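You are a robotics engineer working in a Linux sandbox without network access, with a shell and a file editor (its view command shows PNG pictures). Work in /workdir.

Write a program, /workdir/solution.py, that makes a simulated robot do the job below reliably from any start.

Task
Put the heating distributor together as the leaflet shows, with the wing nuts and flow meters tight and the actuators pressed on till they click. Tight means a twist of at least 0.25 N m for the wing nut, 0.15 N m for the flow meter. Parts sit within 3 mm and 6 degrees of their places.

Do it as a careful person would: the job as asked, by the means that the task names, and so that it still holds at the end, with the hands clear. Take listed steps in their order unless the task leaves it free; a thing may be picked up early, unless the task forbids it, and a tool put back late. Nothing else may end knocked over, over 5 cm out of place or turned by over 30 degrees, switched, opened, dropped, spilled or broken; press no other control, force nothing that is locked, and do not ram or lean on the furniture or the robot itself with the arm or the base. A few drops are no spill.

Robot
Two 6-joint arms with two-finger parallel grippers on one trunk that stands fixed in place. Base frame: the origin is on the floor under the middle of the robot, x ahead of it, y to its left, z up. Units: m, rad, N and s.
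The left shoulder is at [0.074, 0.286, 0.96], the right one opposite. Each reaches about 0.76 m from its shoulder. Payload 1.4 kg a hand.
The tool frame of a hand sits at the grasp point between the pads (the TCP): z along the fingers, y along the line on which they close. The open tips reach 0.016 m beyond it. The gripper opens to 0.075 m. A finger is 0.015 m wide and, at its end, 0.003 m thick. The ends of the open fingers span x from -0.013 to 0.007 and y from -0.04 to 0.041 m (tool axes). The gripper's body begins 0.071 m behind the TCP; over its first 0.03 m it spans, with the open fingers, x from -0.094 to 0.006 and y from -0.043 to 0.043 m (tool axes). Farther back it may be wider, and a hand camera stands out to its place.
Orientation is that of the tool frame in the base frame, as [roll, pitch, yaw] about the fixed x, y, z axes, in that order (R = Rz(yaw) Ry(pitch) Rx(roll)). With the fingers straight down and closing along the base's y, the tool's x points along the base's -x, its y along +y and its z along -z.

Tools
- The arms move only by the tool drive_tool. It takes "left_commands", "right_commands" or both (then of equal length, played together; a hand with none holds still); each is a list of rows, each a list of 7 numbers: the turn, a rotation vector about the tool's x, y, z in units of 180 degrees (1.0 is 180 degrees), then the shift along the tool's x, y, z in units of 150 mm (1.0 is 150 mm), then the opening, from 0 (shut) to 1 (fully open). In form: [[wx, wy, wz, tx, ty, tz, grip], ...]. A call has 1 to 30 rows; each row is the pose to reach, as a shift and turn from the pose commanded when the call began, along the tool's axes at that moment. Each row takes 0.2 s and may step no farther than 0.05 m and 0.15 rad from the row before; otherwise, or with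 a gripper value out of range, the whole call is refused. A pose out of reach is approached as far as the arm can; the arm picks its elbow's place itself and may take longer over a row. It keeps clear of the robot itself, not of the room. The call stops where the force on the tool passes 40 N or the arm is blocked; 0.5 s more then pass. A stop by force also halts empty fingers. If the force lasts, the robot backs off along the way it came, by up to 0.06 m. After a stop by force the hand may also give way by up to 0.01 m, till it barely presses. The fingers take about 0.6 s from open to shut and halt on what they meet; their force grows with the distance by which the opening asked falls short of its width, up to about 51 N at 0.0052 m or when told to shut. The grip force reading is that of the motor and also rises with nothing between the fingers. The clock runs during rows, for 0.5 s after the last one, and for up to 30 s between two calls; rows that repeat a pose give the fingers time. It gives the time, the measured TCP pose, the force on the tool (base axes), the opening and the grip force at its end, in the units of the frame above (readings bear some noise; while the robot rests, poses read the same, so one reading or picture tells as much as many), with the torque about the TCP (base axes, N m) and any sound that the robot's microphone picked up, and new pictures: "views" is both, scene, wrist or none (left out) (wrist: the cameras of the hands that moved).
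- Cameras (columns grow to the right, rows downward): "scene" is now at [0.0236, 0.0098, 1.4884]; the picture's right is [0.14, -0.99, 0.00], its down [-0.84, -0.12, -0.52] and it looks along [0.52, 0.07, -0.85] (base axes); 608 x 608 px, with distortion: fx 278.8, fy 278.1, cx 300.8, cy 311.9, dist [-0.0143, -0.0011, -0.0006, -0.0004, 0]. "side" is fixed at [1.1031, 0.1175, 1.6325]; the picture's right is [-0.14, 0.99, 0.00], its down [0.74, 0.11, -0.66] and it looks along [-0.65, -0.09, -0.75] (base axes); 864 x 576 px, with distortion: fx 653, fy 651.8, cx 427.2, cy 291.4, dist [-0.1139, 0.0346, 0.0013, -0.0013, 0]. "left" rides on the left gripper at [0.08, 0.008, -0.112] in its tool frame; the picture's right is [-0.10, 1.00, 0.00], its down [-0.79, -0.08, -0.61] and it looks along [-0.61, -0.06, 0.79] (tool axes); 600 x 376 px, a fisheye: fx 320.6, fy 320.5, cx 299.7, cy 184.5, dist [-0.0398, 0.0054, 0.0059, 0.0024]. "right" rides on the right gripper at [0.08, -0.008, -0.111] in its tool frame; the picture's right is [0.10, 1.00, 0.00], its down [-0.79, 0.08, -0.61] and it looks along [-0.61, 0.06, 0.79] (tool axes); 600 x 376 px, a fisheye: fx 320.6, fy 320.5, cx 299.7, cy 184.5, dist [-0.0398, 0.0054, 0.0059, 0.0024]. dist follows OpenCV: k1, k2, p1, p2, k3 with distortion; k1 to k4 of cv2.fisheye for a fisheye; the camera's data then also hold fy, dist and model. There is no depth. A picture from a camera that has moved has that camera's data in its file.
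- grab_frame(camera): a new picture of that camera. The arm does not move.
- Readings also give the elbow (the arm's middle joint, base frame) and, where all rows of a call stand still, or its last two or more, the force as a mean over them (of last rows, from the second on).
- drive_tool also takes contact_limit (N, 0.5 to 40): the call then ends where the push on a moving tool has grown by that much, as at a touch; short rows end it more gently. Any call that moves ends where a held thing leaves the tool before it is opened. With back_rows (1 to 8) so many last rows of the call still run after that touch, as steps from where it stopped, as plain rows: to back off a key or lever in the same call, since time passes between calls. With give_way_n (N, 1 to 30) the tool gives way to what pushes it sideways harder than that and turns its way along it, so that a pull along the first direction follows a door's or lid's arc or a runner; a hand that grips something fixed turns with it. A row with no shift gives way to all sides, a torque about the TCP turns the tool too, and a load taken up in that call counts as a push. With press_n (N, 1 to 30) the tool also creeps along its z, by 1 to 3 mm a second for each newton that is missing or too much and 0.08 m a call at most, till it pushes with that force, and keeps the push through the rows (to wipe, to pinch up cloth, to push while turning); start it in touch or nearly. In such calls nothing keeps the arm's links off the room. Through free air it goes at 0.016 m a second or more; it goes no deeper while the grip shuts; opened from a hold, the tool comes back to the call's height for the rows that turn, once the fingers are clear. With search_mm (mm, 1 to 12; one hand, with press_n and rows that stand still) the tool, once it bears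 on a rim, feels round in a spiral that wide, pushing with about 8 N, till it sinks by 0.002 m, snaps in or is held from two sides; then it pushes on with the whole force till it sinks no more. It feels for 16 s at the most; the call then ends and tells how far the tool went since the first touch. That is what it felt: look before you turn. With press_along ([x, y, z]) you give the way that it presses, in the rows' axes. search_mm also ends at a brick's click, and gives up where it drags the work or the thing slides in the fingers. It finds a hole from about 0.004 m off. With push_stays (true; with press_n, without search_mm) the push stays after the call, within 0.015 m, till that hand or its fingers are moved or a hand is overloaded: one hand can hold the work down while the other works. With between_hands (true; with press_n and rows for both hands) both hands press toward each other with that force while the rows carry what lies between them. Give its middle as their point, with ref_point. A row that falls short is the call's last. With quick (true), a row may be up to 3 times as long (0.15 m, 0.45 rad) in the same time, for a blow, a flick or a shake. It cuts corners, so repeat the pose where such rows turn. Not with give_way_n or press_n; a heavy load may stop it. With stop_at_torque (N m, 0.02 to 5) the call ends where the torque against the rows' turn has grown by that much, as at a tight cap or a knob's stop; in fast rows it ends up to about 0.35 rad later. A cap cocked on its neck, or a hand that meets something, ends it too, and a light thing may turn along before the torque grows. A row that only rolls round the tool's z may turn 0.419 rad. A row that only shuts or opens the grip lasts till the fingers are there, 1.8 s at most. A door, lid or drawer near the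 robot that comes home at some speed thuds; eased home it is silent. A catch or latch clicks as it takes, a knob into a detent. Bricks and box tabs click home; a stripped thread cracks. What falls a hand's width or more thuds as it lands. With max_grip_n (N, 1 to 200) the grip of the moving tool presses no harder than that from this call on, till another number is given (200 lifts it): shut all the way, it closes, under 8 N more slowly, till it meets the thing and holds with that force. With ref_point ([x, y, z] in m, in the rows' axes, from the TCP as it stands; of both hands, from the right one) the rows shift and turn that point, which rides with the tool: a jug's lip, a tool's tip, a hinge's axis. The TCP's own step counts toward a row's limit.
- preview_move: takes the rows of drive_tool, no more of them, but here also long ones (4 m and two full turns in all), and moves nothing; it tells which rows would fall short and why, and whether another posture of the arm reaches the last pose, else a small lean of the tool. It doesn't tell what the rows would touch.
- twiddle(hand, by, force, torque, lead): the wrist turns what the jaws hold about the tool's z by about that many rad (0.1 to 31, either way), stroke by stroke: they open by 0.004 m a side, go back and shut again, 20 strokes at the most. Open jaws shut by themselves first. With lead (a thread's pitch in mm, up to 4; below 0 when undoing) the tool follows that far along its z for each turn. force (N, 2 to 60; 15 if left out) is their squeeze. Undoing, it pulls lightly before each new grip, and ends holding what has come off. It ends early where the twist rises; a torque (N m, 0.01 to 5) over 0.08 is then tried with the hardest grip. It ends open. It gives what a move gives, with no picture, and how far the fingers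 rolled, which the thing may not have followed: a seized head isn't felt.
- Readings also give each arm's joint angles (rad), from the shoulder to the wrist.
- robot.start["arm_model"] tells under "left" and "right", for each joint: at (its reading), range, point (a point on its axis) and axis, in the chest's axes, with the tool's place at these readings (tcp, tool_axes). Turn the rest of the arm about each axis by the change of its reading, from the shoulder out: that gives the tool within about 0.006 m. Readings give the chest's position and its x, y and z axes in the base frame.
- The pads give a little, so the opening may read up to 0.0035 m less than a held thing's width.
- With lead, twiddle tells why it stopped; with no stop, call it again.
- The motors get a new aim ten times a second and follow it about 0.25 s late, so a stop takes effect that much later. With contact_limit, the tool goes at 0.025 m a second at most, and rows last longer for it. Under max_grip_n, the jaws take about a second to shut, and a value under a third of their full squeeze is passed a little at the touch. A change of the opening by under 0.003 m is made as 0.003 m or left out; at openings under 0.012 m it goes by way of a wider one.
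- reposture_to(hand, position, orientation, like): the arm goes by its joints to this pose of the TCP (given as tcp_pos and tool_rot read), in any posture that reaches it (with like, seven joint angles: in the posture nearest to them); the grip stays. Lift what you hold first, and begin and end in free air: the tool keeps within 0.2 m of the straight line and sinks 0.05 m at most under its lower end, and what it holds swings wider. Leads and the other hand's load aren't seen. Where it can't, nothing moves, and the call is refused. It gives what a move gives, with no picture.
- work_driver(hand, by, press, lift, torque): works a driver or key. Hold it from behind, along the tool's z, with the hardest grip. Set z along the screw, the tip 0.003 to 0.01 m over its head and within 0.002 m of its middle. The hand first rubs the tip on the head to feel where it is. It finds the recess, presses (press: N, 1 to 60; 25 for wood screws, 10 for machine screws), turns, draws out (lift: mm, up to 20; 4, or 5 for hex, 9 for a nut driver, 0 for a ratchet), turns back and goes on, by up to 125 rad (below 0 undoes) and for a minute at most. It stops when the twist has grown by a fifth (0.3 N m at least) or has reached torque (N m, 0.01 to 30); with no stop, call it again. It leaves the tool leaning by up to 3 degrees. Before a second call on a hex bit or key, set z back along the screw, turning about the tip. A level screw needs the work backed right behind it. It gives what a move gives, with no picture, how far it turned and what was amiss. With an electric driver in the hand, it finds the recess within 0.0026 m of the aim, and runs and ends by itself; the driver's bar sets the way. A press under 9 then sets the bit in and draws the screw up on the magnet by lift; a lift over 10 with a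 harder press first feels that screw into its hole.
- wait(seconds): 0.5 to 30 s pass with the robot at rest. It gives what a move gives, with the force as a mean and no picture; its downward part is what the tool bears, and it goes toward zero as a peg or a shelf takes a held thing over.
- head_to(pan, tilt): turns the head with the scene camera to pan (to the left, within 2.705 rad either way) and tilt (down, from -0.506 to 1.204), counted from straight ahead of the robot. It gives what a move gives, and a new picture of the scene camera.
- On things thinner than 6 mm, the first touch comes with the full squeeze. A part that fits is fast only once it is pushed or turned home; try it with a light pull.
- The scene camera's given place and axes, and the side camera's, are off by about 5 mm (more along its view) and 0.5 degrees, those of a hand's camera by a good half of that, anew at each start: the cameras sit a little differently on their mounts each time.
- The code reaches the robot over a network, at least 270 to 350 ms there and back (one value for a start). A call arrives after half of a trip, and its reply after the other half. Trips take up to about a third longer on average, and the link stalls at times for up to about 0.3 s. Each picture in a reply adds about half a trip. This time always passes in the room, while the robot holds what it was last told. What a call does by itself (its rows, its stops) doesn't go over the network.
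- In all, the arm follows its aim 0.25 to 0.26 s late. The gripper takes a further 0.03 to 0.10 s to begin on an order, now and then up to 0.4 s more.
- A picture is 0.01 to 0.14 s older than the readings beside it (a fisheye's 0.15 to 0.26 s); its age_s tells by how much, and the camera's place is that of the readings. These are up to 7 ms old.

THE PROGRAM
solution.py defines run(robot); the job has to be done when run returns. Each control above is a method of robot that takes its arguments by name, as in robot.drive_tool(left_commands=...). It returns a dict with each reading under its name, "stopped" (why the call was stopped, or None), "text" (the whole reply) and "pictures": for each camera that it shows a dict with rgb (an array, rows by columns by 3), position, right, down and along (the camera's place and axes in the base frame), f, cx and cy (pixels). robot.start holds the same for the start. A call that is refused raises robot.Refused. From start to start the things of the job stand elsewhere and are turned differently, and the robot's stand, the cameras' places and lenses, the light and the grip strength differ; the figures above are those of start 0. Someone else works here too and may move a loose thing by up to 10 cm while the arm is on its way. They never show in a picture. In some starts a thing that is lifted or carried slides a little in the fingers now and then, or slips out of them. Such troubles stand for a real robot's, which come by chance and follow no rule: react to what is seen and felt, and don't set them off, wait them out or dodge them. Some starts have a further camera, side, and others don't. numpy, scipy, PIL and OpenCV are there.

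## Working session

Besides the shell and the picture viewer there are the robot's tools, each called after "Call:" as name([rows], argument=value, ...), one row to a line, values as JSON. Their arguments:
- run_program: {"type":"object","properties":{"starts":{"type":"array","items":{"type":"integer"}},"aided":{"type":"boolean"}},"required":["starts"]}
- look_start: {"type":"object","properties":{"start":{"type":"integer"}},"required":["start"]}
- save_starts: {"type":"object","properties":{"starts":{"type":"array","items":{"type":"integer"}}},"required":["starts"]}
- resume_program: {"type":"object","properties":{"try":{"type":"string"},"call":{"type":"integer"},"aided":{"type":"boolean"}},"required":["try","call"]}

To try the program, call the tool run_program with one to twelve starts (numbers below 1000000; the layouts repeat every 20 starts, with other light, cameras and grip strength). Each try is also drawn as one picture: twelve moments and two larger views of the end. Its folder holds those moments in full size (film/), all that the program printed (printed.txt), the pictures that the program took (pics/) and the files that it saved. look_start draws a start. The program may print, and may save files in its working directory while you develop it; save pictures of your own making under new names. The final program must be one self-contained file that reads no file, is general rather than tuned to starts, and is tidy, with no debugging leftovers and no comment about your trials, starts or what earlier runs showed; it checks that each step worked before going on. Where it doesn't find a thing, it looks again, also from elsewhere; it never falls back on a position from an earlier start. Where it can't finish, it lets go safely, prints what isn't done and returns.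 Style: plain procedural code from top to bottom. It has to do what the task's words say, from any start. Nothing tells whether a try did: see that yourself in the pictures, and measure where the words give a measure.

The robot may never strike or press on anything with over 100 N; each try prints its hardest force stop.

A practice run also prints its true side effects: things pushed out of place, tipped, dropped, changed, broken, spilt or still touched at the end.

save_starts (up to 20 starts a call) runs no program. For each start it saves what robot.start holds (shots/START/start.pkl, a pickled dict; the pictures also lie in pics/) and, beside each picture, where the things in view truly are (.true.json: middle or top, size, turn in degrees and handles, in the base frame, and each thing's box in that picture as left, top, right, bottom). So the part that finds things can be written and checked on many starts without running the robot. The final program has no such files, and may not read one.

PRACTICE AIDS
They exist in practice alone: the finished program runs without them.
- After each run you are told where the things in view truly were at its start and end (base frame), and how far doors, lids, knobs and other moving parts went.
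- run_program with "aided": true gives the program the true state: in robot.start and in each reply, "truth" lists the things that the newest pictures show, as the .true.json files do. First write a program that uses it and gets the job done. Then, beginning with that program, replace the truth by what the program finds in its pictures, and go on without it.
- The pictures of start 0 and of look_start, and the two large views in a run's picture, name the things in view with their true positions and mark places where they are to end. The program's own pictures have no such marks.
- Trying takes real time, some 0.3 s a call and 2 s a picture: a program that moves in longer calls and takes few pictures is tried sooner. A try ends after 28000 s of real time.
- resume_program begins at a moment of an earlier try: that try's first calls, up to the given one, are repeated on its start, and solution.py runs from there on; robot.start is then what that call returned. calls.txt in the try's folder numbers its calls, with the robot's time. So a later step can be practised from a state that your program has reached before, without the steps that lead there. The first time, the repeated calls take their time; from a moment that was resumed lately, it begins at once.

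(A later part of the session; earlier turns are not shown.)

```bash
cd /workdir && cat src/p6_carry.py
```

```text
# ---------------------------------------------------------------- planning grasps

TIPS = np.array([[0.0059, 0, 0.016], [-0.0075, 0, 0.0145]])
# For each small part, lying and standing: how far up its axis it is held, how deep the fingertips go, and its width.
HOLDS = {'nut': ((0.0145, 0.0075, 0.041), (0.0055, 0.004, 0.016)), 'meter': ((0.026, 0.009, 0.026), (0.025, 0.007, 0.026)),
         'actuator': ((0.033, 0.01, 0.04), (0.033, 0.012, 0.04))}
# Points by which a part may be pinched just to move it, the best first.
PINCHES = {'nut': [0.011 * Z], 'meter': [0.03 * Z, 0.046 * Z, 0.057 * Z, 0.006 * Z], 'actuator': [0.026 * Z, 0.04 * Z, 0.009 * Z],
           'strap': [0.012 * Z + y * Y for y in (0, 0.035, -0.035, 0.065, -0.065)]}
AZIMUTHS = np.arange(12) * np.pi / 6
ROLLING_ROOM = 0.026


def tip_pose(point, rotation):
    """Tool pose with the fingertips' lowest corner at a point."""
    return pose(point - rotation @ min(TIPS, key=lambda tip: (rotation @ tip)[2]), rotation)


def pad_pose(contact, rotation, depth):
    """Tool pose with a point well inside the pads, and the fingertips `depth` below it."""
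    down = -rotation[2]
    spots = [np.array([x, 0, ((TIPS @ down).max() - depth - x * down[0]) / down[2]]) for x in np.arange(0.003, -0.009, -0.001)]
    spot = max(spots, key=lambda p: min(0.006, 0.0062 - p[0], 0.0153 + 0.11 * p[0] - p[2], 0.81 * p[0] - 0.585 * p[2] + 0.0146))
    return pose(contact - rotation @ spot, rotation)


def new_grasp(tool, width, cost, rough=False, fits=True):
    """A way to hold a thing: the tool in its frame, and its width. `fits`: whether it will do for fitting the thing."""
    return SimpleNamespace(tool=tool, width=width, cost=cost, rough=rough, fits=fits and not rough,
                           corners=apply(tool, hand_corners(round(width + 0.011, 3))))


@functools.lru_cache(None)
def grasps(kind, posture):
    """The grasps that suit a kind in a posture."""
    frame, found = postures(kind)[posture], []
    for tilt, turn in itertools.product(np.radians(np.arange(-55, 61, 5)), (0, np.pi)):
        if kind in BARS and posture:
            tools = [pose(rotation=frame.T) @ tip_pose(np.array([x, 0, -0.004]), pointing(turn, tilt))
                     for x in np.arange(-0.033, -0.016, 0.001)]
            found.append(max((new_grasp(tool, 0.034, abs(tilt), fits=False) for tool in tools), key=lambda grasp: leeway(kind, grasp)))
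        elif kind in BARS:
            found.append(new_grasp(tip_pose(np.array([-0.012, 0, -0.01]), pointing(turn, tilt)), 0.034, abs(tilt)))
            for skew in (0, 0.25, -0.25, 0.5, -0.5):
                point = Z * 0.0185 + 0.003 * np.sign(tilt + 0.1) * spin(2, turn + np.pi / 2 + skew)[:, 0]
                tool = tip_pose(point, pointing(turn + np.pi / 2 + skew, tilt))
                found.append(new_grasp(tool, 0.027, 4 + 2 * abs(tilt) + 8 * abs(skew)))
        elif kind == 'strap' and posture:
            for end in (-0.0745, 0.0745):
                contact, depth, width = (((0, end, -0.009), 0.005, 0.022), ((0.0075, end, 0.002), 0.009, 0.015))[posture - 1]
                tool = pose(rotation=frame.T) @ pad_pose(np.array(contact), pointing(turn + np.pi / 2, tilt), depth)
                found.append(new_grasp(tool, width, 0, fits=False))
        elif kind == 'strap':
            for along, lean in itertools.product((-0.045, 0, 0.045), (0, 0.12, -0.12, 0.24, -0.24, 0.36, -0.36)):
                rotation = pointing(turn + np.pi / 2, tilt)
                tool = tip_pose(np.array([0, along + 0.008 * rotation[1, 2], -0.0095 + 0.007 * abs(lean)]), rotation)
                cost = 0.5 * abs(tilt) + 30 * abs(along) + 8 * abs(lean) + 180 * abs(lean) ** 3
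                found.append(new_grasp(pose(0.0135 * Z, spin(1, lean)) @ tool, 0.022, cost))
        else:
            along, depth, width = HOLDS[kind][posture == 1]
            contact = frame[:, 2] * along
            depth = min(depth, contact[2] - (SHAPES[kind].triangles @ frame[2]).min() - 0.0005)
            tool = pose(rotation=frame.T) @ pad_pose(contact, pointing(turn, tilt), depth)
            found.append(new_grasp(tool, width, 0, fits=kind != 'nut' or posture == 1))
    return [grasp for grasp in found if leeway(kind, grasp) > 0]


def leeway(kind, grasp):
    """The room between the open hand and the very thing that it is about to take."""
    points, room = hand_points(grasp.width + 0.011)
    return spare(SHAPES[kind], apply(grasp.tool, points), room) + 0.0015


def span(kind, relative):
    """The least and greatest y of what a thing at a pose in the tool frame has between the fingers."""
    points = apply(relative, load_points(kind))
    between = points[(points[:, 0] < 0.01) & (points[:, 0] > 0.7 * points[:, 2] - 0.023) & (points[:, 2] < 0.02), 1]
    return between.min(initial=0), between.max(initial=0)


def pinches(hand, thing, where):
    """Rough grasps of a thing as it lies, askew or by one end: good enough to bring it within easier reach.

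    A wing nut is only pinched about square: by its wings, or by the faces of its hub above them.
    """
    kind, lying, options, found = thing.kind, abs(where[2, 2]) < 0.7, [], []
    angles = np.radians(list(itertools.product(np.arange(0, 360, 5), (0, 7, -7, 14, -14), np.arange(-60, 41, 2))))
    angles = angles[(np.abs(np.sin(2 * angles[:, 0])) < 0.6) | (kind != 'nut')]
    axis, skew = heading(where[:3, 1 if kind == 'strap' else 2 if lying else 0]), np.abs(np.sin(angles[:, :1]))
    tools = np.tile(np.eye(4), (len(angles), 1, 1))
    tools[:, :3, :3] = Rotation.from_euler('ZXY', angles + [axis, 0, 0]).as_matrix() @ pointing(0)
    awkward = 4 + 3 * np.abs(np.sin(2 * angles[:, 0])) + 2 * skew[:, 0] + 8 * np.abs(angles[:, 1])
    for point, (grip, shallow) in itertools.product(PINCHES[kind], (((-0.001, 0, 0.009), 0), ((0.002, 0, 0.0125), 2))):
        contact = np.where((skew > 0.9) & (kind == 'nut' and lying), apply(where, 0.0046 * Z) + 0.008 * Z, apply(where, point))
        tools[:, :3, 3] = contact - tools[:, :3, :3] @ grip
        costs = awkward + shallow + 80 * np.linalg.norm(point - PINCHES[kind][0])
        order = costs + reach_cost(hand, tools, 0.04)
        above = (tools[:, 2, :3] @ hand_corners(0.03).T).min(1) + tools[:, 2, 3] > TABLE - 0.002
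        options += [(order[k], costs[k], tools[k].copy()) for k in np.nonzero(np.isfinite(order) & above)[0]]
    for _, cost, tool in sorted((options[k] for k in S.random.permutation(len(options))[:3000]), key=lambda option: option[0]):
        low, high = span(kind, inverse(tool) @ where)
        grasp = new_grasp(inverse(where) @ tool @ pose(Y * (low + high) / 2), high - low, cost, rough=True)
        if grasp.width < 0.066 and np.isfinite(reach_cost(hand, where @ grasp.tool, 0.04)) and leeway(kind, grasp) > 0:
            found.append((min(0.003, room_for(hand, grasp, thing, where, grasp.width + 0.011)), grasp))
        if sum(room == 0.003 for room, _ in found) == 12:
            break
    return [grasp for room, grasp in sorted(found, key=lambda pair: -pair[0])[:12] if room >= 0]


def reach_cost(hand, tools, least=0.08):
    """The cost of having a hand at tool poses and just above them: high near the joints' limits and where it failed."""
    margin = np.minimum(slack(hand, solve_many(hand, tools)), slack(hand, solve_many(hand, lifted(tools, 0.035))))
    cost = np.where(margin > least, np.maximum(0, 0.4 - margin) / 0.3, np.inf)
    for tool in S.arm[hand].failures:
        close = np.linalg.norm(tools[..., :3, 3] - tool[:3, 3], axis=-1) < 0.07
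        cost = cost + 3 * (close & ((tools[..., :3, :3] * tool[:3, :3]).sum((-1, -2)) > 2.96))
    return cost


def room_for(hand, grasp, thing, where, width):
    """Spare room for the arm that takes or leaves a thing at a pose. A rough pinch may use up some of the margin."""
    tool, least = where @ grasp.tool, 1.0
    for stage in (tool, backed(tool, 0.02), backed(tool, 0.04), lifted(tool, 0.018), lifted(tool, 0.035)):
        q = solve_many(hand, stage)
        points, room = arm_points(hand, q, min(width, 0.075))
        if slack(hand, q) < 0.03 or (points[:, 2] - room).min() < TABLE - 0.002:
            return -1.0
        least = min(least, gap(points, room - 0.003 * grasp.rough, [thing], 0.008, 0))
        if least < 0:
            break
    return least


def stopovers(thing, goal, shunned):
    """Poses in which a thing may be left for a new grasp.

    Each comes with its cost, its pose once it is let go, and a key that is the same for all that end up alike.
    """
    kind, posture, stops = thing.kind, posture_of(thing.kind, thing.pose), []
    lying = posture if kind == 'nut' and posture != 1 else 0
    for number, (spot, cost) in enumerate(free_spots(thing, shunned)):
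        cost += np.linalg.norm(spot - middle(thing)) + np.linalg.norm(spot - goal)
        for azimuth in AZIMUTHS:
            flat = laid(kind, spot, azimuth, lying)
            stops.append((flat, cost + (kind == 'nut'), flat, (number, azimuth, 0)))
            for pitch in {'nut': (0, 0.25, 0.5), 'meter': (0,), 'actuator': (0,)}.get(kind, ()):
                tipped = set_on(thing.shape, spin(2, azimuth) @ spin(0, pitch), spot, TABLE)
                stops.append((tipped, cost + 2 * pitch + (kind == 'meter'), laid(kind, spot, azimuth, 1),
                              (number, azimuth * (kind == 'nut'), 1)))
            if kind == 'strap' and posture:
                unchanged = laid(kind, spot, azimuth, posture)
                stops.append((unchanged, cost, unchanged, (number, azimuth, 1)))
                for pitch in (0.7, 0.85, 1.0, 1.15):
                    leaning = flat @ pose(-0.077 * Y, spin(0, pitch)) @ pose(0.077 * Y)
                    stops.append((leaning, cost + 6 * pitch, flat, (number, azimuth, 0)))
    return stops + cradles(thing) if kind in BARS else stops


def cradles(bar):
    """Stopovers on the rest, where a bar that is set down on a lower edge rolls upright."""
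    stops = []
    for side, turn in itertools.product((-0.044, 0.044), (0, np.pi)):
        upright = things_of('rest')[0].pose @ pose((0, side, 0.051), spin(2, turn))
        for roll in (0, 0.25, -0.25, 0.35, -0.35, 0.45, -0.45, 0.55, -0.55):
            edge = np.array([0, -0.0145 * np.sign(roll), -0.017])
            stops.append((upright @ pose(edge, spin(0, roll)) @ pose(-edge), 1 + 6 * roll ** 2, upright, ('rest', side, turn)))
    return stops


def plan_carry(thing, goals, shunned=None):
    """The first step of the cheapest way to bring a thing to one of the goals, laying it down between grasps.

    Without goals, any place on the table will do that is far from the shunned points.
    """
    kind, where = thing.kind, settled(thing.kind, thing.pose)
    posture = posture_of(kind, where)
    turns = AZIMUTHS if kind in SMALL[1:] and posture else [0, 0.25, -0.25] if kind == 'strap' and not posture else [0]
    starts = [turned_about(where, centre_of(thing.shape, where), turn) for turn in turns]
    families = {posture, 1, 0 if kind != 'nut' or posture == 1 else 1} if kind in SMALL else {0, posture}
    ways = [(hand, grasp) for hand in HANDS for family in families for grasp in grasps(kind, family)]
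    plan = cheapest_way(thing, starts, goals, [], ways) if goals else None
    if plan is None or plan.cost > 9.5:
        stops = stopovers(thing, (goals + [where])[0][:3, 3], shunned)
        plan = cheapest_way(thing, starts, goals, stops, ways)
        if (plan is None or plan.cost > 24) and kind in PINCHES:
            ways += [(hand, grasp) for hand in HANDS for grasp in pinches(hand, thing, where)]
            plan = cheapest_way(thing, starts, goals, stops, ways)
    return plan


def way_costs(thing, poses, ends, hand, grasp):
    """What it costs to take or leave a thing with a grasp in each of the poses, obstacles aside."""
    cost, tools = np.full(len(poses), np.inf), poses @ grasp.tool
    usable = (poses[:, 2, :3] @ grasp.corners.T).min(1) + poses[:, 2, 3] > TABLE - 0.002
    usable[ends] &= grasp.fits
    if grasp.fits and thing.kind in BARS:
        usable &= poses[:, 2, 2] > 0.975
    if grasp.rough:
        usable &= poses[:, 2, :3] @ poses[0, 2, :3] > 0.99
        usable[1:ends.stop] = False
    cost[usable] = 2 + grasp.cost / 2 + reach_cost(hand, tools[usable], 0.04 if grasp.rough else 0.08)
    tilt, glance = np.arccos(np.clip(-tools[ends, 2, :3] @ np.array([Z, (-0.61, 0, 0.79)]).T, -1, 1)).T
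    cost[ends] += 20 * np.maximum(0, tilt - 0.9) + 6 * np.maximum(0, glance - 1.0)
    return cost


def cheapest_steps(cost, first, toll, group, restful, last, count):
    """The cheapest chain of up to `count` carries as (way, pose) pairs, the first pair first, and its cost.

    `cost` is by way and pose; `first`, `toll` and `last` are what it costs to begin at, stop at and end at each pose.
    A thing left at a pose may be taken up again at the restful poses of the same group.
    """
    total, origin, steps, poses = first, np.arange(len(first)), [], np.arange(len(first))
    for _ in range(count):
        source = (total + cost).argmin(1)
        taken = total[source] + cost[range(len(cost)), source]
        live = np.append(np.nonzero(np.isfinite(taken))[0], 0)
        way = live[(taken[live, None] + cost[live]).argmin(0)]
        total = taken[way] + cost[way, poses] + toll
        steps.append((total + last, source, way, origin))
        order, best = np.argsort(-total), np.zeros(group.max() + 1, int)
        best[group[order]] = order
        origin = best[group]
        total = np.where(restful, total[origin], np.inf).astype(np.float32)
    number = int(np.argmin([step[0].min() for step in steps]))
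    at, used = steps[number][0].argmin(), []
    for _, source, way, origin in steps[number::-1]:
        used = [(way[at], source[way[at]]), (way[at], at)] + used
        at = origin[source[way[at]]]
    return used, steps[number][0].min()


def cheapest_way(thing, starts, goals, stops, ways):
    """Search over ways to hold a thing and poses to leave it in; room is checked where the best chain so far needs it."""
    poses, ends = np.array(starts + goals + [stop[0] for stop in stops]), slice(len(starts), len(starts) + len(goals))
    keys, opening_at, free = {}, {}, {}
    group = np.array([keys.setdefault(key, len(keys)) for key in list(range(ends.stop)) + [stop[3] for stop in stops]])
    toll = np.r_[np.zeros(ends.stop), [stop[1] for stop in stops]]
    restful = np.array([False] * ends.stop + [np.abs(stop[0] - stop[2]).max() < 1e-6 for stop in stops])
    first, last = np.full((2, len(poses)), np.inf, np.float32)
    first[:ends.start] = [6 * apart(starts[0], start)[1] * (thing.kind == 'strap') for start in starts]
    last[ends if goals else slice(ends.stop, None)] = [250 * (1 - goal[2, 2]) for goal in goals] or 0
    cost = np.array([way_costs(thing, poses, ends, *way) for way in ways], np.float32)
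    for _ in range(400):
        used, total = cheapest_steps(cost, first, toll, group, restful, last, 4 if goals and stops else 1)
        if not np.isfinite(total):
            break
        if all(pair in opening_at for pair in used):
            (k, start), (_, end) = used[:2]
            return SimpleNamespace(hand=ways[k][0], grasp=ways[k][1], turn=inverse(starts[0]) @ starts[start], goal=poses[end],
                                   width=opening_at[k, start], rest=stops[end - ends.stop][2] if end >= ends.stop else None,
                                   steps=len(used) // 2, cost=total)
        for at in {at for _, at in used if at >= ends.stop} - set(free):
            free[at] = lies_free(thing, poses[at])
            cost[:, at] += 0 if free[at] else np.inf
        for k, at in {(k, at) for way, at in used for k in range(max(0, way - 4), min(len(ways), way + 5))} - set(opening_at):
            (hand, grasp), room = ways[k], -1
            held = grasp.width + (0.008 * first[at] if at < ends.start else 0)
            extras = ((0.008, 0),) if ends.start <= at < ends.stop else ((0.018, 0), (0.011, 2))
            for extra, penalty in ((ROLLING_ROOM, 0),) if thing.kind in BARS and at >= ends.stop and not restful[at] else extras:
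                if room < 0.002 and np.isfinite(cost[k, at]):
                    room, opening_at[k, at] = room_for(hand, grasp, thing, poses[at], held + extra), min(0.075, held + extra)
                    added = np.inf if room < 0 else penalty + 5 * (1 - room / 0.008) ** 2
            if (k, at) in opening_at:
                cost[k, at] += added
                cost[k, ends.stop:] += 0.05 * min(added, 1) * (at >= ends.stop)
    return None
```

```bash
cd /workdir && cat src/p7_skills.py
```

```text
# ---------------------------------------------------------------- picking and placing

def fitting(base, seats, entry, rest, turns, play, pushes, grip):
    """How a kind is fitted: on what, where, how far above its seat it enters and first comes to rest, into how many
    equal turns its symmetry is split, how far off it still goes in, with what pushes, and how hard it is held."""
    return SimpleNamespace(**locals())


FITTINGS = {'red bar': fitting('stand', [(0, 0.055, 0.067)], 0.02, 0, 1, 0.0025, (2, 5, 8), 200),
            'blue bar': fitting('stand', [(0, -0.055, 0.067)], 0.02, 0, 1, 0.0025, (2, 5, 8), 200),
            'strap': fitting('stand', [(x, 0, 0.0735) for x in (-0.105, 0.105)], 0.0205, 0, 2, 0.0013, (0.5, 2.5), 200),
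            'nut': fitting('stand', [(x, 0, 0.0895) for x in (-0.105, 0.105)], 0.0165, 0.008, 24, 0.0011, (1, 3), 200),
            'meter': fitting('red bar', [(x, 0, 0.018) for x in (0, -0.05, 0.05)], 0.01, 0.005, 24, 0.0011, (1, 3), 40),
            'actuator': fitting('blue bar', [(x, 0, 0.017) for x in (0, -0.05, 0.05)], 0.011, 0.001, 24, 0.0011, (1.5, 4), 40)}


def base_of(kind):
    return things_of(FITTINGS[kind].base)[0]


def put_in_place(kinds):
    for kind in kinds:
        for thing in things_of(kind):
            if thing.place is not None:
                thing.pose = base_of(kind).pose @ thing.place


def locate_stand(view, kind):
    """Refit the stand together with the bars that lie in it, and then the bar that carries a kind."""
    stand = things_of('stand')[0]
    members = [(stand, np.eye(4))] + [(bar, bar.place) for bar in things_of(*BARS) if bar.place is not None]
    sightings = [(view, thing.shape, relative, scene_around(view, thing, S.arm[view.camera].load)) for thing, relative in members]
    found = fit(sightings, levelled(stand.pose), (0.006, 0.006, 0.004, 0.015, 0.015, 0.03))
    say('stand', round(found.share, 2), found.hits, err(stand.pose, found.pose), mm(np.sqrt(np.diag(found.spread))))
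    if found.share < 0.4:
        guess = match_at(view, gains(view, *[thing for thing, _ in members]), 'stand', middle(stand), 0.1)[1]
        moved = fit(sightings, guess, (0.01, 0.01, 0.004, 0.015, 0.015, 0.06), (16, 12, 8, 5, 3, 2, 2))
        found = moved if moved.share > 0.55 and moved.hits > 1.5 * found.hits + 40 else found
    stand.pose = found.pose
    put_in_place(FITTINGS)
    if base_of(kind) is not stand:
        bar = base_of(kind)
        bar.pose = fit_thing(view, bar, (0.001, 0.0007, 0.0005, 0.002, 0.002, 0.003), (4, 3, 2, 2)).pose
        say('bar', err(stand.pose @ bar.place, bar.pose))
        put_in_place([kind])


def locate_load(view):
    """Refit what the hand holds: close to how it was taken, unless the picture shows that it has slid."""
    arm = S.arm[view.camera]
    thing = arm.load
    others, across = scene_around(view, thing), view.tool[:3, 1]
    doubt = np.array([0.001, 0.0005, 0.001, 0.008, 0.008 if thing.kind in SMALL else 0.03, 0.008])
    found = fit([(view, thing.shape, arm.taken, others)], view.tool, doubt, (8, 5, 3, 2, 2))
    level = unit(np.cross(across, Z))
    pads = pose(apply(view.tool, 0.008 * Z), np.array([level, across, np.cross(level, across)]).T)
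    between = inverse(pads) @ view.tool @ arm.taken
    slid = fit([(view, thing.shape, between, others)], pads, doubt * [0.5 if thing.kind == 'nut' else 4, 1.5, 4, 2, 10, 2],
               (20, 16, 12, 8, 5, 3, 2, 2))
    say('load', round(found.share, 2), found.hits, err(np.eye(4), inverse(view.tool) @ found.pose), 'slid', round(slid.share, 2), slid.hits, err(pads, slid.pose))
    if slid.share > max(0.45, found.share + 0.15) and slid.hits > found.hits:
        thing.pose = slid.pose @ between
        arm.taken = inverse(view.tool) @ thing.pose
    else:
        thing.pose = found.pose @ arm.taken
    arm.hold = inverse(view.tool) @ centred(view, thing.kind, thing.pose)
    if apart(view.tool @ arm.hold, thing.pose)[0] > 0.003:
        arm.taken = arm.taken @ inverse(thing.pose) @ view.tool @ arm.hold


def approach(hand, thing, relative, width, stages):
    """Bring the hand to a pose in a loose thing's frame, looking before each stage: (distance left, tolerance).

    A thing that was found again just where a close picture had failed to show it is taken to be there.
    """
    known = thing.pose = settled(thing.kind, thing.pose)
    travel(hand, solve_many(hand, backed(known @ relative, 0.04)), width=width)
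    for distance, within in stages:
        view, thing.pose = look(hand), known
        there = track(view, thing)
        snap(view, 'locate')
        if not there and np.linalg.norm(middle(thing) - thing.doubted) > 0.008:
            thing.seen, thing.doubted = 1.0, middle(thing)
            raise failure(hand, 'the %s is not where it was' % thing.kind)
        if np.any(apart(known @ relative, thing.pose @ relative) > np.array([0.012, 0.2])):
            thing.seen = 0.1 if posture_of(thing.kind, thing.pose) != posture_of(thing.kind, known) else 1.0
            raise Setback('the %s does not lie as expected' % thing.kind)
        goal = thing.pose @ relative
        settle(hand, backed(goal, distance), 0.01 * Z, goal[:3, 2], within, (0.002 + distance / 5, 0.04))


def pick(plan, thing):
    hand, grasp, arm = plan.hand, plan.grasp, S.arm[plan.hand]
    stages = [(0.018, 0.002), (0, 0.001)] + ([(0, 0.0006)] if thing.kind == 'nut' and grasp.width > 0.03 else [])
    approach(hand, thing, plan.turn @ grasp.tool, plan.width, stages)
    say('at grasp', err(np.eye(4), inverse(thing.pose @ plan.turn @ grasp.tool) @ tool_pose(hand)))
    arm.hold = inverse(tool_pose(hand)) @ thing.pose @ plan.turn
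    arm.squeeze = 30 if thing.kind == 'nut' and not grasp.fits else FITTINGS[thing.kind].grip
    set_jaws(hand, 0, arm.squeeze)
    say('closed', opening(hand), S.reply[hand + '_grasp_force'], force(hand))
    if opening(hand) < 0.003 or not grasp.rough and abs(opening(hand) - grasp.width) > 0.004:
        set_jaws(hand, plan.width)
        thing.seen = 1.0
        S.blanks.append(middle(thing))
        raise failure(hand, 'the fingers missed the ' + thing.kind)
    arm.hold = arm.taken = pose((0, -(arm.hold @ grasp.tool)[1, 3], 0)) @ arm.hold
    arm.load, arm.weight, arm.gripped = thing, BAR_WEIGHT * (thing.kind in BARS), opening(hand)
    shift(hand, lifted(tool_pose(hand), 0.035), 0.006)
    if grasp.fits:
        view = look(hand)
        locate_load(view)
        snap(view, 'held')
        arm.taken = arm.hold


def nod(hand, rise, push=0.0):
    """Raise or lower the hand by the shoulder alone, so that the other joints stay as they are."""
    q, shoulder = joints(hand), np.eye(6)[1]
    turn = rise / jacobian(hand, q, forward(hand, q)[:3, 3])[2, 1]
    follow(hand, [q + shoulder * turn * k / 4 for k in range(1, 5)], free=False, push=push * shoulder)


def lower(hand, depth, pushes):
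    """Nod down by `depth`, leaning on what is in the way with one push after another. Returns whether it got there."""
    goal = tool_pose(hand)[2, 3] - depth
    for push in pushes:
        nod(hand, goal - tool_pose(hand)[2, 3], push)
        say('  lower', push, mm(tool_pose(hand)[2, 3] - goal), S.reply[hand + '_ft_force'])
        if tool_pose(hand)[2, 3] < goal + 0.002:
            return True
    return False


def withdraw(hand):
    """Take the hand a little way back, or else up."""
    for goal in (backed(tool_pose(hand), 0.035), lifted(tool_pose(hand), 0.035)):
        path = straight(hand, tool_pose(hand), goal, 0.008)
        if path and follow(hand, path):
            return


def release(hand, extra=0.011):
    arm = S.arm[hand]
    thing, arm.weight = arm.load, 0
    thing.pose = tool_pose(hand) @ arm.hold
    set_jaws(hand, 0, arm.squeeze)
    set_jaws(hand, opening(hand) + extra)
    arm.load = None
    withdraw(hand)


def lay(hand, where, rest):
    """Leave the load on the table at a pose, from which it settles to another."""
    arm = S.arm[hand]
    thing, tool = arm.load, where @ inverse(arm.hold)
    travel(hand, solve_many(hand, lifted(tool, 0.03)))
    shift(hand, lifted(tool, 0.003), 0.005, free=False)
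    lower(hand, tool_pose(hand)[2, 3] - tool[2, 3] + 0.005, (2, 5) if thing.kind in BARS else (1,))
    release(hand, ROLLING_ROOM if thing.kind in BARS and apart(where, rest)[1] > 0.1 else 0.011)
    thing.pose, thing.seen, thing.tumbled = rest, 1.0, thing.tumbled or apart(where, rest)[1] > 0.1
    say('laid', near(thing))


def put_aside(hand):
    """Leave the load on a free place of the table, or else on whatever is below it."""
    arm = S.arm[hand]
    thing, grasp = arm.load, new_grasp(inverse(arm.hold), opening(hand), 0)
    stops, thing.tumbled = stopovers(thing, tool_pose(hand)[:3, 3], None), True
    costs = way_costs(thing, np.array([stop[0] for stop in stops]), slice(0, 0), hand, grasp)
    costs += [stop[1] + 12 * max(0.42, radius(hand, stop[0][:3, 3])) for stop in stops]
    for k in np.argsort(costs)[:min(300, np.isfinite(costs).sum())]:
        if lies_free(thing, stops[k][0]) and room_for(hand, grasp, thing, stops[k][0], grasp.width + 0.011) >= 0:
            return lay(hand, stops[k][0], stops[k][2])
    for _ in range(10):
        if not lower(hand, 0.02, (2,)):
            break
    release(hand)
    lose(thing, thing.pose)


def nudges(thing, where):
    """Ways to move a thing with a fingertip, on top of it or behind it: (cost, start, stroke, push, the thing's shift)."""
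    points, found = apply(where, load_points(thing.kind)), []
    top, raised = points[points[:, 2] > points[:, 2].max() - 0.001].mean(0), points[points[:, 2] > points[:, 2].min() + 0.005]
    for way in np.array([spin(2, angle)[:, 0] for angle in np.arange(24) * np.pi / 12]):
        rolling = np.linalg.norm(np.cross(way, where[:3, 2])) if thing.kind in SMALL[1:] else 0
        behind = np.r_[top[:2], points[:, 2].min() + 0.005] - way * (((top - points) @ way).max() + 0.014)
        for start, length, push in ((top, 0.06 - 0.045 * rolling ** 2, 3), (behind, 0.06, 0), (behind, 0.035, 0)):
            rooms = [gap(raised + way * length * k / 4, 0, [thing], 0.04, 0) for k in range(5)]
            if min(rooms) > min(0.004, rooms[0] - 0.001) and on_map(S.table, top + way * length) > 0.04 + 0.05 * rolling:
                nearer = [max(0.5, min(radius(hand, point) for hand in HANDS)) for point in (top, top + way * length)]
                cost = 100 * (nearer[1] - nearer[0] + rooms[0] - rooms[-1]) + (6 * rolling if push else 1)
                found.append((cost, start, way * (length + 0.012 * (not push)), push, way * length))
    return found


def drag(thing):
    """Bring a thing that cannot be taken nearer or into the open with the shut fingertips. Returns whether it could."""
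    where, options = settled(thing.kind, thing.pose), []
    attitudes = np.radians(list(itertools.product(range(-120, 121, 15), range(0, 73, 6), (0, 45, -45, 90, -90, 105, -105))))
    for hand in HANDS if thing.kind not in BARS else ():
        rotations = np.array([pointing(bearing(hand, middle(thing)) + swing, tilt, roll) for swing, tilt, roll in attitudes])
        lowest = [-0.001, 0, 0.015] - np.clip(4 * rotations[:, 2], -1, 1) * [0.0065, 0.003, 0]
        hands = np.array([pose(-rotation @ corner, rotation) for rotation, corner in zip(rotations, lowest)])
        awkward = 0.5 * np.abs(attitudes[:, 0]) + attitudes[:, 1] + np.abs(np.cos(attitudes[:, 2]))
        for cost, start, stroke, push, moved in nudges(thing, where):
            tools = pose(start) @ hands
            costs = cost + awkward + 2 * np.maximum(reach_cost(hand, tools, 0.03), reach_cost(hand, pose(stroke) @ tools, 0.03))
            options += [(costs[k], hand, tools[k], stroke, push, moved) for k in np.argsort(costs)[:200] if np.isfinite(costs[k])]
    for _, hand, tool, stroke, push, moved in sorted(options, key=lambda option: option[0]):
        stages = [(pose(stroke * k / 4) @ tool, [thing] * bool(k or push)) for k in range(5)] + [(backed(tool, 0.025), [])]
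        if all(arm_gap(hand, solve_many(hand, stage), 0, left_out) > 0.001 for stage, left_out in stages):
            say('drag', thing.kind, hand, tilts(tool), push, mm(stroke))
            relative = inverse(where) @ lifted(tool, 0.007 * bool(push))
            approach(hand, thing, relative, 0, [(0.01, 0.002), (0, 0.0015)])
            tool, thing.seen = lifted(thing.pose @ relative, -0.007 * bool(push)), 1.0
            path = straight(hand, tool, pose(stroke) @ tool, 0.004)
            if path is None:
                raise failure(hand, 'the %s is out of reach' % thing.kind)
            follow(hand, [solve_many(hand, tool)] * 4, free=False, push=push)
            follow(hand, path, free=False, push=push, pushing=True)
            nod(hand, 0.03)
            thing.pose = pose(moved) @ thing.pose
            say('dragged', near(thing))
            return True
    return False


# ---------------------------------------------------------------- bringing a part into its seat

def height_over(hand, where):
    """How far the load is above a pose on its base."""
    arm = S.arm[hand]
    return (tool_pose(hand) @ arm.hold)[2, 3] - (base_of(arm.load.kind).pose @ where)[2, 3]


def likeness(first, second):
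    """How alike the load looks in two pictures of the hand that holds it; far below 1 if it has turned in the fingers."""
    arm = S.arm[second.camera]
    spots = pixels(second, apply(second.tool @ arm.hold, skin(arm.load.shape, 0.002) * [0.9, 0.7, 0.9])).T[::-1]
    shades = [ndimage.map_coordinates(view.linear.mean(-1), spots, order=1, mode='nearest') for view in (first, second)]
    return np.corrcoef(np.log(np.array(shades) + 0.01))[0, 1]


def side_play(hand):
    """How far the hand gets when it is moved gently from side to side."""
    tool, reached = tool_pose(hand), []
    for side in (0.006, -0.006, 0):
        shift(hand, tool @ pose(Y * side), 0.004, free=False)
        reached.append(tool_pose(hand)[:3, 3])
    say('side play', mm((reached[0] - reached[1]) @ tool[:3, 1]), mm(reached[2] - tool[:3, 3]))
    return (reached[0] - reached[1]) @ tool[:3, 1]


def hover(hand, entry, looks):
    """Hold the load just over a pose on its base, on the arc that the shoulder takes.

    Gives where that arc arrives on the pose's level, in the base's frame.
    """
    arm, kind = S.arm[hand], S.arm[hand].load.kind
    tip = Z * 0.012 * (kind == 'strap')
    for _ in range(looks):
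        view = arm.view = look(hand)
        locate_stand(view, kind)
        locate_load(view)
        snap(view, 'hover')
        point, target = apply(arm.hold, tip), apply(base_of(kind).pose @ entry, tip)
        way = unit(jacobian(hand, joints(hand), target)[:3, 1])
        goal = pose(0.005 * way / way[2]) @ base_of(kind).pose @ entry @ inverse(arm.hold)
        before = apply(tool_pose(hand), point)
        say('hover', err(tool_pose(hand) @ arm.hold, goal @ arm.hold), near(arm.load))
        settle(hand, goal, point, way, FITTINGS[kind].play / 2, (0.003, 0.035))
        if np.linalg.norm(apply(tool_pose(hand), point) - before) < 0.003:
            break
    now = apply(tool_pose(hand), point)
    return apply(inverse(base_of(kind).pose), now + way * (target[2] - now[2]) / way[2])


def enter(hand, seat):
    """Bring the load over its seat and feel it in, trying the likeliest spot that is left each time."""
    arm, kind = S.arm[hand], S.arm[hand].load.kind
    fits = FITTINGS[kind]
    entry = lifted(seat, fits.entry)
    travel(hand, solve_many(hand, lifted(base_of(kind).pose @ entry, 0.018) @ inverse(arm.hold)))
    if kind == 'meter':
        hover(hand, pose(0.008 * Y) @ entry, 2)
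        lower(hand, height_over(hand, entry) + 0.008, fits.pushes)
        say('rim at', mm(height_over(hand, entry)), near(arm.load))
        entry = lifted(entry, np.clip(height_over(hand, entry), -0.006, 0.006))
        nod(hand, 0.006)
    spots = np.stack(np.meshgrid(*[np.arange(-0.006, 0.0061, 0.0003)] * 2, [0]), -1)[:, :, 0]
    across = spots @ (inverse(base_of(kind).pose) @ tool_pose(hand))[:3, 1]
    distance = np.linalg.norm(spots, axis=-1)
    chance = np.exp(-0.5 * ((distance / 0.0017) ** 2 + (across / 0.0011) ** 2)) + 0.05 * np.exp(-0.5 * (distance / 0.003) ** 2)
    for attempt in range(6 if kind in BARS else 24):
        aim = spots.reshape(-1, 3)[ndimage.gaussian_filter(chance, fits.play / 0.0005, mode='constant').argmax()]
        earlier, landing = arm.view, hover(hand, pose(aim) @ entry, 2 if attempt else 4) - entry[:3, 3]
        say('likeness', attempt and round(likeness(earlier, arm.view), 2))
        if attempt and kind == 'nut' and likeness(earlier, arm.view) < 0.5:
            break
        inside = lower(hand, height_over(hand, entry) + min(0.008, fits.entry - fits.rest - 0.0005), fits.pushes)
        say('PECK', kind, attempt, mm(aim[:2]), mm(landing[:2]), inside, mm(height_over(hand, entry)), where_truly(hand, seat))
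        if inside and (kind != 'nut' or side_play(hand) < 0.007):
            return
        chance *= 1 - 0.85 * np.exp(-(np.linalg.norm((spots - landing)[..., :2], axis=-1) / fits.play) ** 4)
        nod(hand, 0.005 + 0.01 * inside - height_over(hand, entry))
        if inside or abs(opening(hand) - arm.gripped) > 0.003:
            break
    raise failure(hand, 'the %s does not go into its seat' % kind)


def set_down(hand, seat):
    """Take the load, which has entered its seat, all the way down and let go."""
    fits = FITTINGS[S.arm[hand].load.kind]
    rest = lifted(seat, fits.rest)
    if fits.entry - fits.rest > 0.012:
        shift(hand, lifted(tool_pose(hand), -height_over(hand, rest) - 0.002), 0.004, free=False)
    if not fits.rest or height_over(hand, rest) > 0.003:
        lower(hand, height_over(hand, rest) + 0.002, fits.pushes[:2])
    release(hand)


def check_place(hand, thing):
    """Make sure by pictures that a thing sits where it was put; if not, it counts as loose again."""
    for roll in (None, 0, 1.5, -1.5):
        view = look(hand) if roll is None else look_at(middle(thing), roll, 0.24)
        if view:
            place, thing.place = thing.place, None
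            locate_stand(view, thing.kind)
            thing.place, thing.pose = place, base_of(thing.kind).pose @ place
            found = confirm(view, gains(view, thing), thing, thing.pose)
            off = to_vector(inverse(thing.pose) @ found.pose)
            snap(view, 'placed')
            say('PLACED', thing.kind, '%.2f %.2f %d' % (found.share, found.score, found.hits), mm(off[:3]), deg(off[3:]), near(thing))
            limit = [0.004] * 3 + [0.15, 0.15, 4] if thing.kind in SMALL else [0.0022, 0.003, 0.003, 0.04, 0.06, 0.08]
            if found.share > 0.4 and found.hits > 20 and (np.abs(off) < limit).all():
                thing.place = place @ pose(off[:3] * [1, 0.5, 0] * (thing.kind in BARS))
                return
    thing.place, thing.pose, thing.seen = None, found.pose, 1.0 if found.rating < 1 else 0.2
    raise Setback('the %s does not sit right' % thing.kind)
```

```bash
cd /workdir && cat src/p8_screw.py src/p9_job.py
```

```text
# ---------------------------------------------------------------- screwing and pressing

# For each kind: height of the fingertips over its seat, opening for the way back, least opening when it is held,
# the angle that it takes to screw it home, the twist that shows it to be tight with some to spare,
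# and the squeeze while it runs free and at the end.
THREADS = {'nut': (0.0045, 0.056, 0.012, 40, 0.4, (16, 45)), 'meter': (0.021, 0.037, 0.021, 19, 0.24, (25, 25))}
STEP = np.radians(5)
TILTS = np.radians([0, 8, 16, 24, 32, 40, 44, 48, 51, 54, 58, 61, 64])


def grip_at(azimuth, tilt, lean):
    """Tool pose with the fingertips on both sides of the z axis, down to the origin."""
    beyond = 0.007 * np.sin(tilt) - 0.006 * np.cos(tilt) ** 2
    return pose(0.005 * Z, spin(2, azimuth) @ spin(0, lean)) @ tip_pose(np.array([beyond, 0, -0.005]), pointing(0, tilt))


def sweeps(thing, point, width, hand, lean, least):
    """Free clockwise sweeps round an upright part, each with a cost. The tilt may change on the way round a nut."""
    runs, found = {}, []
    for turn in STEP * np.arange(24, -25, -1):
        tools = np.array([grip_at(bearing(hand, point) + turn, tilt, lean * turn) for tilt in TILTS])
        before, runs = runs, {}
        for k in np.nonzero(reach_cost(hand, pose(point) @ tools, least) < 5)[0]:
            if arm_gap(hand, solve_many(hand, pose(point) @ tools[k]), width, [thing]) > 0.001:
                run = max((before.get(j, []) for j in ((k, k - 1, k + 1) if thing.kind == 'nut' else (k,))), key=len)
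                runs[k] = run[-36:] + [(TILTS[k], tools[k])]
                tilts, angle = [tilt for tilt, _ in runs[k]], STEP * (len(runs[k]) - 1)
                cost = 0.5 * np.mean(tilts) + 0.4 * np.abs(np.diff(tilts)).sum() + 0.2 * abs(turn + angle / 2) - angle
                found.append((cost, hand, np.array([tool for _, tool in runs[k]])))
    return found


def plan_stroke(thing, point, width):
    """The hand and the tool poses, taken from a point on a part's axis, of the best stroke.

    Wings need well over a quarter turn, or the jaws would push them back as they shut; the hand may lean for that.
    """
    options = [(1.0, None, [])]
    for lean, least in ((0, 0.1), (-0.12, 0.05)):
        if not lean or thing.kind == 'nut' and STEP * len(min(options, key=lambda option: option[0])[2]) < 2.2:
            options += [option for hand in HANDS for option in sweeps(thing, point, width, hand, lean, least)]
    return min(options, key=lambda option: option[0])[1:]


def order_seats(kind):
    """The seats of a kind in the order that leaves the hand the most room at each."""
    base, real = base_of(kind).pose, S.things

    @functools.lru_cache(None)
    def hardship(seat, taken):
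        S.things = list(real)
        thing = [add_thing(kind, base @ pose(other)) for other in (seat, *taken)][0]
        stroke = plan_stroke(thing, apply(thing.pose, 0.021 * Z), 2 * thing.shape.high[0] + 0.011)[1]
        S.things = real
        return 1 / (0.07 + STEP * len(stroke)) ** 2

    return min(itertools.permutations(FITTINGS[kind].seats),
               key=lambda order: sum(hardship(seat, frozenset(order[:k])) for k, seat in enumerate(order)))


def swing(hand, tools, last, width, push=0.0):
    """Set the jaws, then carry the hand along a stroke, from where it is to one of its poses."""
    for _ in range(2):
        first = np.argmin([apart(tool, tool_pose(hand))[1] for tool in tools])
        way = np.linspace(first, last, abs(last - first) + 1).round().astype(int)
        if follow(hand, solve_many(hand, tools[way[1:] if first != last else way]), width, width > 0, push):
            break


def screw(thing):
    """Turn a part that sits on its thread, stroke by stroke, until the twist shows it to be tight.

    The jaws bring a wing nut into line as they shut, which takes it on to the next half turn.
    """
    height, width, least, home, tight, squeezes = THREADS[thing.kind]
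    rest, winged = FITTINGS[thing.kind].rest, thing.kind == 'nut'
    seat = lifted(thing.place, -rest)
    hand, stroke = plan_stroke(thing, apply(base_of(thing.kind).pose @ seat, Z * height), width)
    if STEP * len(stroke) < (1.1 if winged else 0.3):
        raise Setback('there is no room to turn the ' + thing.kind)
    say('stroke plan', thing.kind, hand, deg(STEP * (len(stroke) - 1)), [tilts(tool)[:2] for tool in stroke[::4]], deg(np.arcsin(stroke[0][2, 1])))
    twists, signs, misses, stiff, limit = [], 0, 0, 0, thing.turned + 3 * home

    def tools():
        risen = rest * max(0, 1 - thing.turned / (0.6 * home)) - 0.002 * misses
        return pose(apply(base_of(thing.kind).pose @ seat, Z * (height + risen))) @ stroke

    travel(hand, solve_many(hand, backed(tools()[len(stroke) // 2], 0.04)), width=width)
    locate_stand(look(hand), thing.kind)
    shift(hand, tools()[len(stroke) // 2], 0.006)
    askew = np.arcsin(np.clip(stroke[:-3, :3, 1] @ thing.pose[:3, 0], -1, 1))
    at = np.argmax(np.cos(2 * askew) + 2 * np.cos(4 * askew)) if winged and not thing.turned else 0
    while signs < 2 and misses < 3 and stiff < 12 and thing.turned < limit:
        swing(hand, tools(), at, width)
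        if not twists or misses:
            view = look(hand)
            locate_stand(view, thing.kind)
            snap(view, 'stroke')
        settle(hand, tools()[at], 0.01 * Z, Z, 0.002, (0.0025, 0.06))
        set_jaws(hand, 0, squeezes[bool(stiff)])
        held = opening(hand)
        misses = misses + 1 if held < least else 0
        while at < len(stroke) - 1 and signs < 2 and opening(hand) > least:
            left = len(stroke) - 1 - at
            at += round(left / np.ceil(left / (4 if stiff else 12 if thing.turned > 0.8 * home else 18)))
            swing(hand, tools(), at, 0, 1.0)
            twists.append(S.reply[hand + '_wrist_torque'][2])
            rise = twists[-1] - np.clip(np.median(twists[:8]), 0, 0.25)
            say('STROKE', thing.kind, deg(thing.turned), at, held, opening(hand), 'twist', twists[-1], 'stiff', stiff, 'az', deg(heading(tool_pose(hand)[:3, 1])) - 90, 'astray', mm((inverse(tools()[at]) @ tool_pose(hand))[:3, 3]), where_truly(hand, None, thing) if stiff or at == len(stroke) - 1 else '')
            signs = signs + 1 + (rise > 1.5 * tight) if rise > tight * max(0.72, 1 - 0.04 * stiff) else max(0, signs - 0.25)
            if not stiff and thing.turned > 0.6 * home and (rise > tight / 3 or least + 0.005 < opening(hand) < 0.035 and winged):
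                stiff = 1
                set_jaws(hand, 0, squeezes[1])
        set_jaws(hand, 0, squeezes[bool(stiff)])
        thing.turned += (np.pi if winged else STEP * (len(stroke) - 1)) * (not misses)
        at, stiff = 0, stiff + (stiff > 0 or thing.turned > 1.5 * home)
    set_jaws(hand, width)
    withdraw(hand)
    if misses == 3:
        lose(thing, thing.pose)
    if signs < 2:
        raise Setback('the %s does not come tight' % thing.kind)
    thing.place = seat


def press(thing):
    """Press an actuator home with the shut fingertips, harder and harder until it clicks."""
    def top(height):
        return apply(base_of(thing.kind).pose @ thing.place, Z * (0.0525 + height))

    options = []
    for hand, tilt, turn in itertools.product(HANDS, np.radians(np.arange(0, 61, 5)), (0, 0.4, -0.4, 0.8, -0.8)):
        tool = tip_pose(top(0), pointing(bearing(hand, top(0)) + turn, tilt))
        options.append((tilt + 0.3 * abs(turn) + reach_cost(hand, tool), hand, tool))
    for cost, hand, tool in sorted(options, key=lambda option: option[0]):
        if np.isfinite(cost) and arm_gap(hand, solve_many(hand, tool), 0, [thing]) > 0.004:
            break
    else:
        raise Setback('there is no room to press the actuator')
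    travel(hand, solve_many(hand, lifted(tool, 0.025)), width=0)
    view = look(hand)
    locate_stand(view, thing.kind)
    snap(view, 'press')
    settle(hand, tip_pose(top(0.006), tool[:3, :3]), 0.015 * Z, Z, 0.0012, (0.003, 0.05))
    q = solve_many(hand, tip_pose(top(0), tool[:3, :3]))
    for push in (4, 12, 18, 23, 28, 33, 38, 44):
        if S.snapped or not follow(hand, [q] * 4, free=False, push=push, pushing=push > 4):
            break
        say('PRESS', push, err(forward(hand, q), tool_pose(hand)), force(hand)[0], S.snapped)
    follow(hand, [q] * 3, free=False)
    shift(hand, lifted(tool_pose(hand), 0.03))
    if not S.snapped:
        raise failure(hand, 'the actuator does not click')


# ---------------------------------------------------------------- the job

def loose(*kinds):
    """The parts of some kinds that are not yet on the stand, the nearest first."""
    return sorted((thing for thing in things_of(*kinds) if thing.place is None),
                  key=lambda thing: min(radius(hand, middle(thing)) for hand in HANDS))


def open_seats(kind):
    """The poses that a part may have in a seat not yet taken; on a bar, in the seat that is next."""
    fits = FITTINGS[kind]
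    taken = [thing.place[:2, 3] for thing in things_of(kind) if thing.place is not None]
    seats = [seat for seat in fits.seats if all(np.linalg.norm(other - seat[:2]) > 0.02 for other in taken)]
    return [pose(seat, spin(2, 2 * np.pi * k / fits.turns)) for seat in (seats[:1] if fits.base in BARS else seats)
            for k in range(fits.turns)]


def goals_for(kind):
    """The poses in which a part may arrive in a seat; a strap also goes over its stud with one edge raised."""
    rolls = [pose(0.0135 * Z, spin(1, roll)) @ pose(-0.0135 * Z) for roll in ((0, 0.11, -0.11, 0.22, -0.22) if kind == 'strap' else (0,))]
    return [base_of(kind).pose @ lifted(seat, FITTINGS[kind].rest) @ roll for seat in open_seats(kind) for roll in rolls]


def make_sure_of(thing):
    """Look again at a thing that may have moved; of a strap that may have turned over, tell which way up it lies."""
    def unsure():
        return thing.kind == 'strap' and (thing.tumbled or posture_of(thing.kind, thing.pose))

    if (thing.seen == 1 or thing.kind in BARS and posture_of(thing.kind, thing.pose)) and not inspect(thing):
        if unsure() and tell_posture(thing):
            return
        find_again(thing)
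    if unsure() and not tell_posture(thing):
        thing.seen, S.blanks = 1.0, S.blanks + [middle(thing)] * 2
        raise Setback('what was taken for the strap is something else')


def move_aside(thing, shunned):
    """Lay a loose thing down well away from some points. Returns whether there was a way to do so."""
    make_sure_of(thing)
    plan = plan_carry(thing, [], shunned)
    if plan:
        say('aside', thing.kind, plan.hand, plan.grasp.rough, plan.goal[:3, 3])
        pick(plan, thing)
        lay(plan.hand, plan.goal, plan.rest)
        make_sure_of(thing)
    return plan is not None


def gap_between(thing, other, rise=0.0):
    """The room between another thing and one that is lifted straight up by `rise`."""
    points = np.vstack([apply(lifted(thing.pose, up), load_points(thing.kind)) for up in np.arange(0, rise + 0.01, 0.02)])
    return spare(other.shape, apply(inverse(other.pose), points), np.zeros(len(points)), 0.15)


def free_up(thing):
    """Make a thing that cannot be taken easier to get at: move a neighbour away, or drag it."""
    far = min(radius(hand, middle(thing)) for hand in HANDS) > 0.6
    if far and drag(thing):
        return
    for other in sorted(loose('strap', *SMALL), key=lambda other: gap_between(thing, other)):
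        if other not in [thing] + thing.evicted and gap_between(thing, other) < 0.09:
            if move_aside(other, apply(thing.pose, load_points(thing.kind))):
                thing.evicted.append(other)
                return
    if far or not drag(thing):
        raise Setback('there is no way to take the ' + thing.kind)


def hemmed_in(thing, coming):
    """Whether the parts that are to come onto the stand would make a loose thing hard to take."""
    real, S.things = S.things, things_of(*FIXTURES) + coming + [thing]
    where, distance = settled(thing.kind, thing.pose), min(gap_between(thing, other, 0.08) for other in coming)
    ways = sum(grasp.cost < 2 and reach_cost(hand, where @ grasp.tool) < 1 and room_for(hand, grasp, thing, where, grasp.width + 0.018) > 0.004
               for hand in HANDS for grasp in grasps(thing.kind, posture_of(thing.kind, where)))
    S.things = real
    return distance < 0.012 or distance < 0.13 and ways < 2


def clear_the_way():
    """Move away the small parts that the bars would put out of the hands' reach."""
    stand, real, S.things = things_of('stand')[0], S.things, []
    coming = [add_thing(kind, stand.pose @ pose(seat)) for kind in BARS + ('strap',) for seat in FITTINGS[kind].seats]
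    coming += [add_thing('meter', coming[0].pose @ pose(seat)) for seat in FITTINGS['meter'].seats]
    S.things, shunned = real, np.vstack([apply(other.pose, load_points(other.kind)) for other in coming])
    for thing in loose('strap', *SMALL):
        for _ in range(8):
            make_sure_of(thing)
            if not hemmed_in(thing, coming) or move_aside(thing, shunned) or not drag(thing):
                break


def fetch(kind):
    """Take up a part of a kind, so that it can be fitted. Gives the hand and the seat."""
    queue = loose(kind)
    for _ in range(10):
        for thing in queue:
            make_sure_of(thing)
            plan = plan_carry(thing, goals_for(kind))
            if plan:
                break
        else:
            free_up(queue[0])
            continue
        say('plan', kind, plan.hand, plan.steps, 'rough' * plan.grasp.rough, round(plan.grasp.width, 3), mm(plan.grasp.tool[:3, 3]).round(), deg([np.arcsin(plan.grasp.tool[2, 1]), np.arccos(min(1, plan.goal[2, 2]))]) if kind == 'strap' else '', tilts(thing.pose @ plan.turn @ plan.grasp.tool), '->', tilts(plan.goal @ plan.grasp.tool), plan.goal[:3, 3], round(float(plan.cost), 1))
        seat = lifted(inverse(base_of(kind).pose) @ plan.goal, -FITTINGS[kind].rest)
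        pick(plan, thing)
        if plan.steps == 1:
            return plan.hand, seat
        lay(plan.hand, plan.goal, plan.rest)
        queue.sort(key=lambda other: other is not thing)
    raise Setback('the %s does not come to hand' % kind)


def put_on(kind):
    """Bring one more part of a kind into a seat."""
    hand, seat = fetch(kind)
    thing, S.snapped = S.arm[hand].load, False
    rest = lifted(min(open_seats(kind), key=lambda level: sum(apart(level, seat))), FITTINGS[kind].rest)
    try:
        enter(hand, seat)
        set_down(hand, seat)
    except Setback:
        if S.arm[hand].load or np.linalg.norm((middle(thing) - centre_of(thing.shape, base_of(kind).pose @ seat))[:2]) > 0.012:
            raise
        recover()
    thing.place, thing.pose = rest, base_of(kind).pose @ rest
    if kind != 'nut':
        check_place(hand, thing)


def recover():
    """After a setback: put down what is still held, let go of anything else, and take the hands back."""
    for hand in HANDS:
        if S.arm[hand].load:
            put_aside(hand)
            continue
        if S.arm[hand].width < 0.003:
            set_jaws(hand, opening(hand) + 0.02)
        if travel_gap(hand, joints(hand)) < 0.012:
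            withdraw(hand)


def persevere(step, attempts):
    """Carry out a step, starting it afresh after each setback."""
    for attempt in range(attempts):
        try:
            if attempt:
                recover()
            return step()
        except (Setback, S.robot.Refused) as trouble:
            say('SETBACK', trouble)
            last = trouble
    raise Setback(str(last))


def fit_one(kind):
    """Put a part on and make it fast, going on from where an earlier attempt got to."""
    if all(thing.done or thing.place is None for thing in things_of(kind)):
        put_on(kind)
    thing = next(thing for thing in things_of(kind) if thing.place is not None and not thing.done)
    if kind in THREADS:
        screw(thing)
    elif kind == 'actuator':
        press(thing)
    thing.done = True
    say('DONE', kind, near(thing))
    checkpoint('%s%d' % (kind.split()[0], sum(thing.done for thing in things_of(kind))))


def run(robot):
    begin(robot)
    try:
        persevere(get_bearings, 2)
        checkpoint('cal')
        persevere(clear_the_way, 6)
        for kind, fits in FITTINGS.items():
            fits.seats = order_seats(kind) if fits.base in BARS else fits.seats
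            while sum(thing.done for thing in things_of(kind)) < len(fits.seats):
                persevere(lambda: fit_one(kind), 12)
    except Setback as trouble:
        print('Stopped:', trouble)
    try:
        persevere(lambda: [recover(), park('left'), park('right')], 3)
    except Setback as trouble:
        print('The hands are not parked:', trouble)
    for kind, fits in FITTINGS.items():
        missing = len(fits.seats) - sum(thing.done for thing in things_of(kind))
        if missing:
            print('Not done: %d of %d %s parts' % (missing, len(fits.seats), kind))
```

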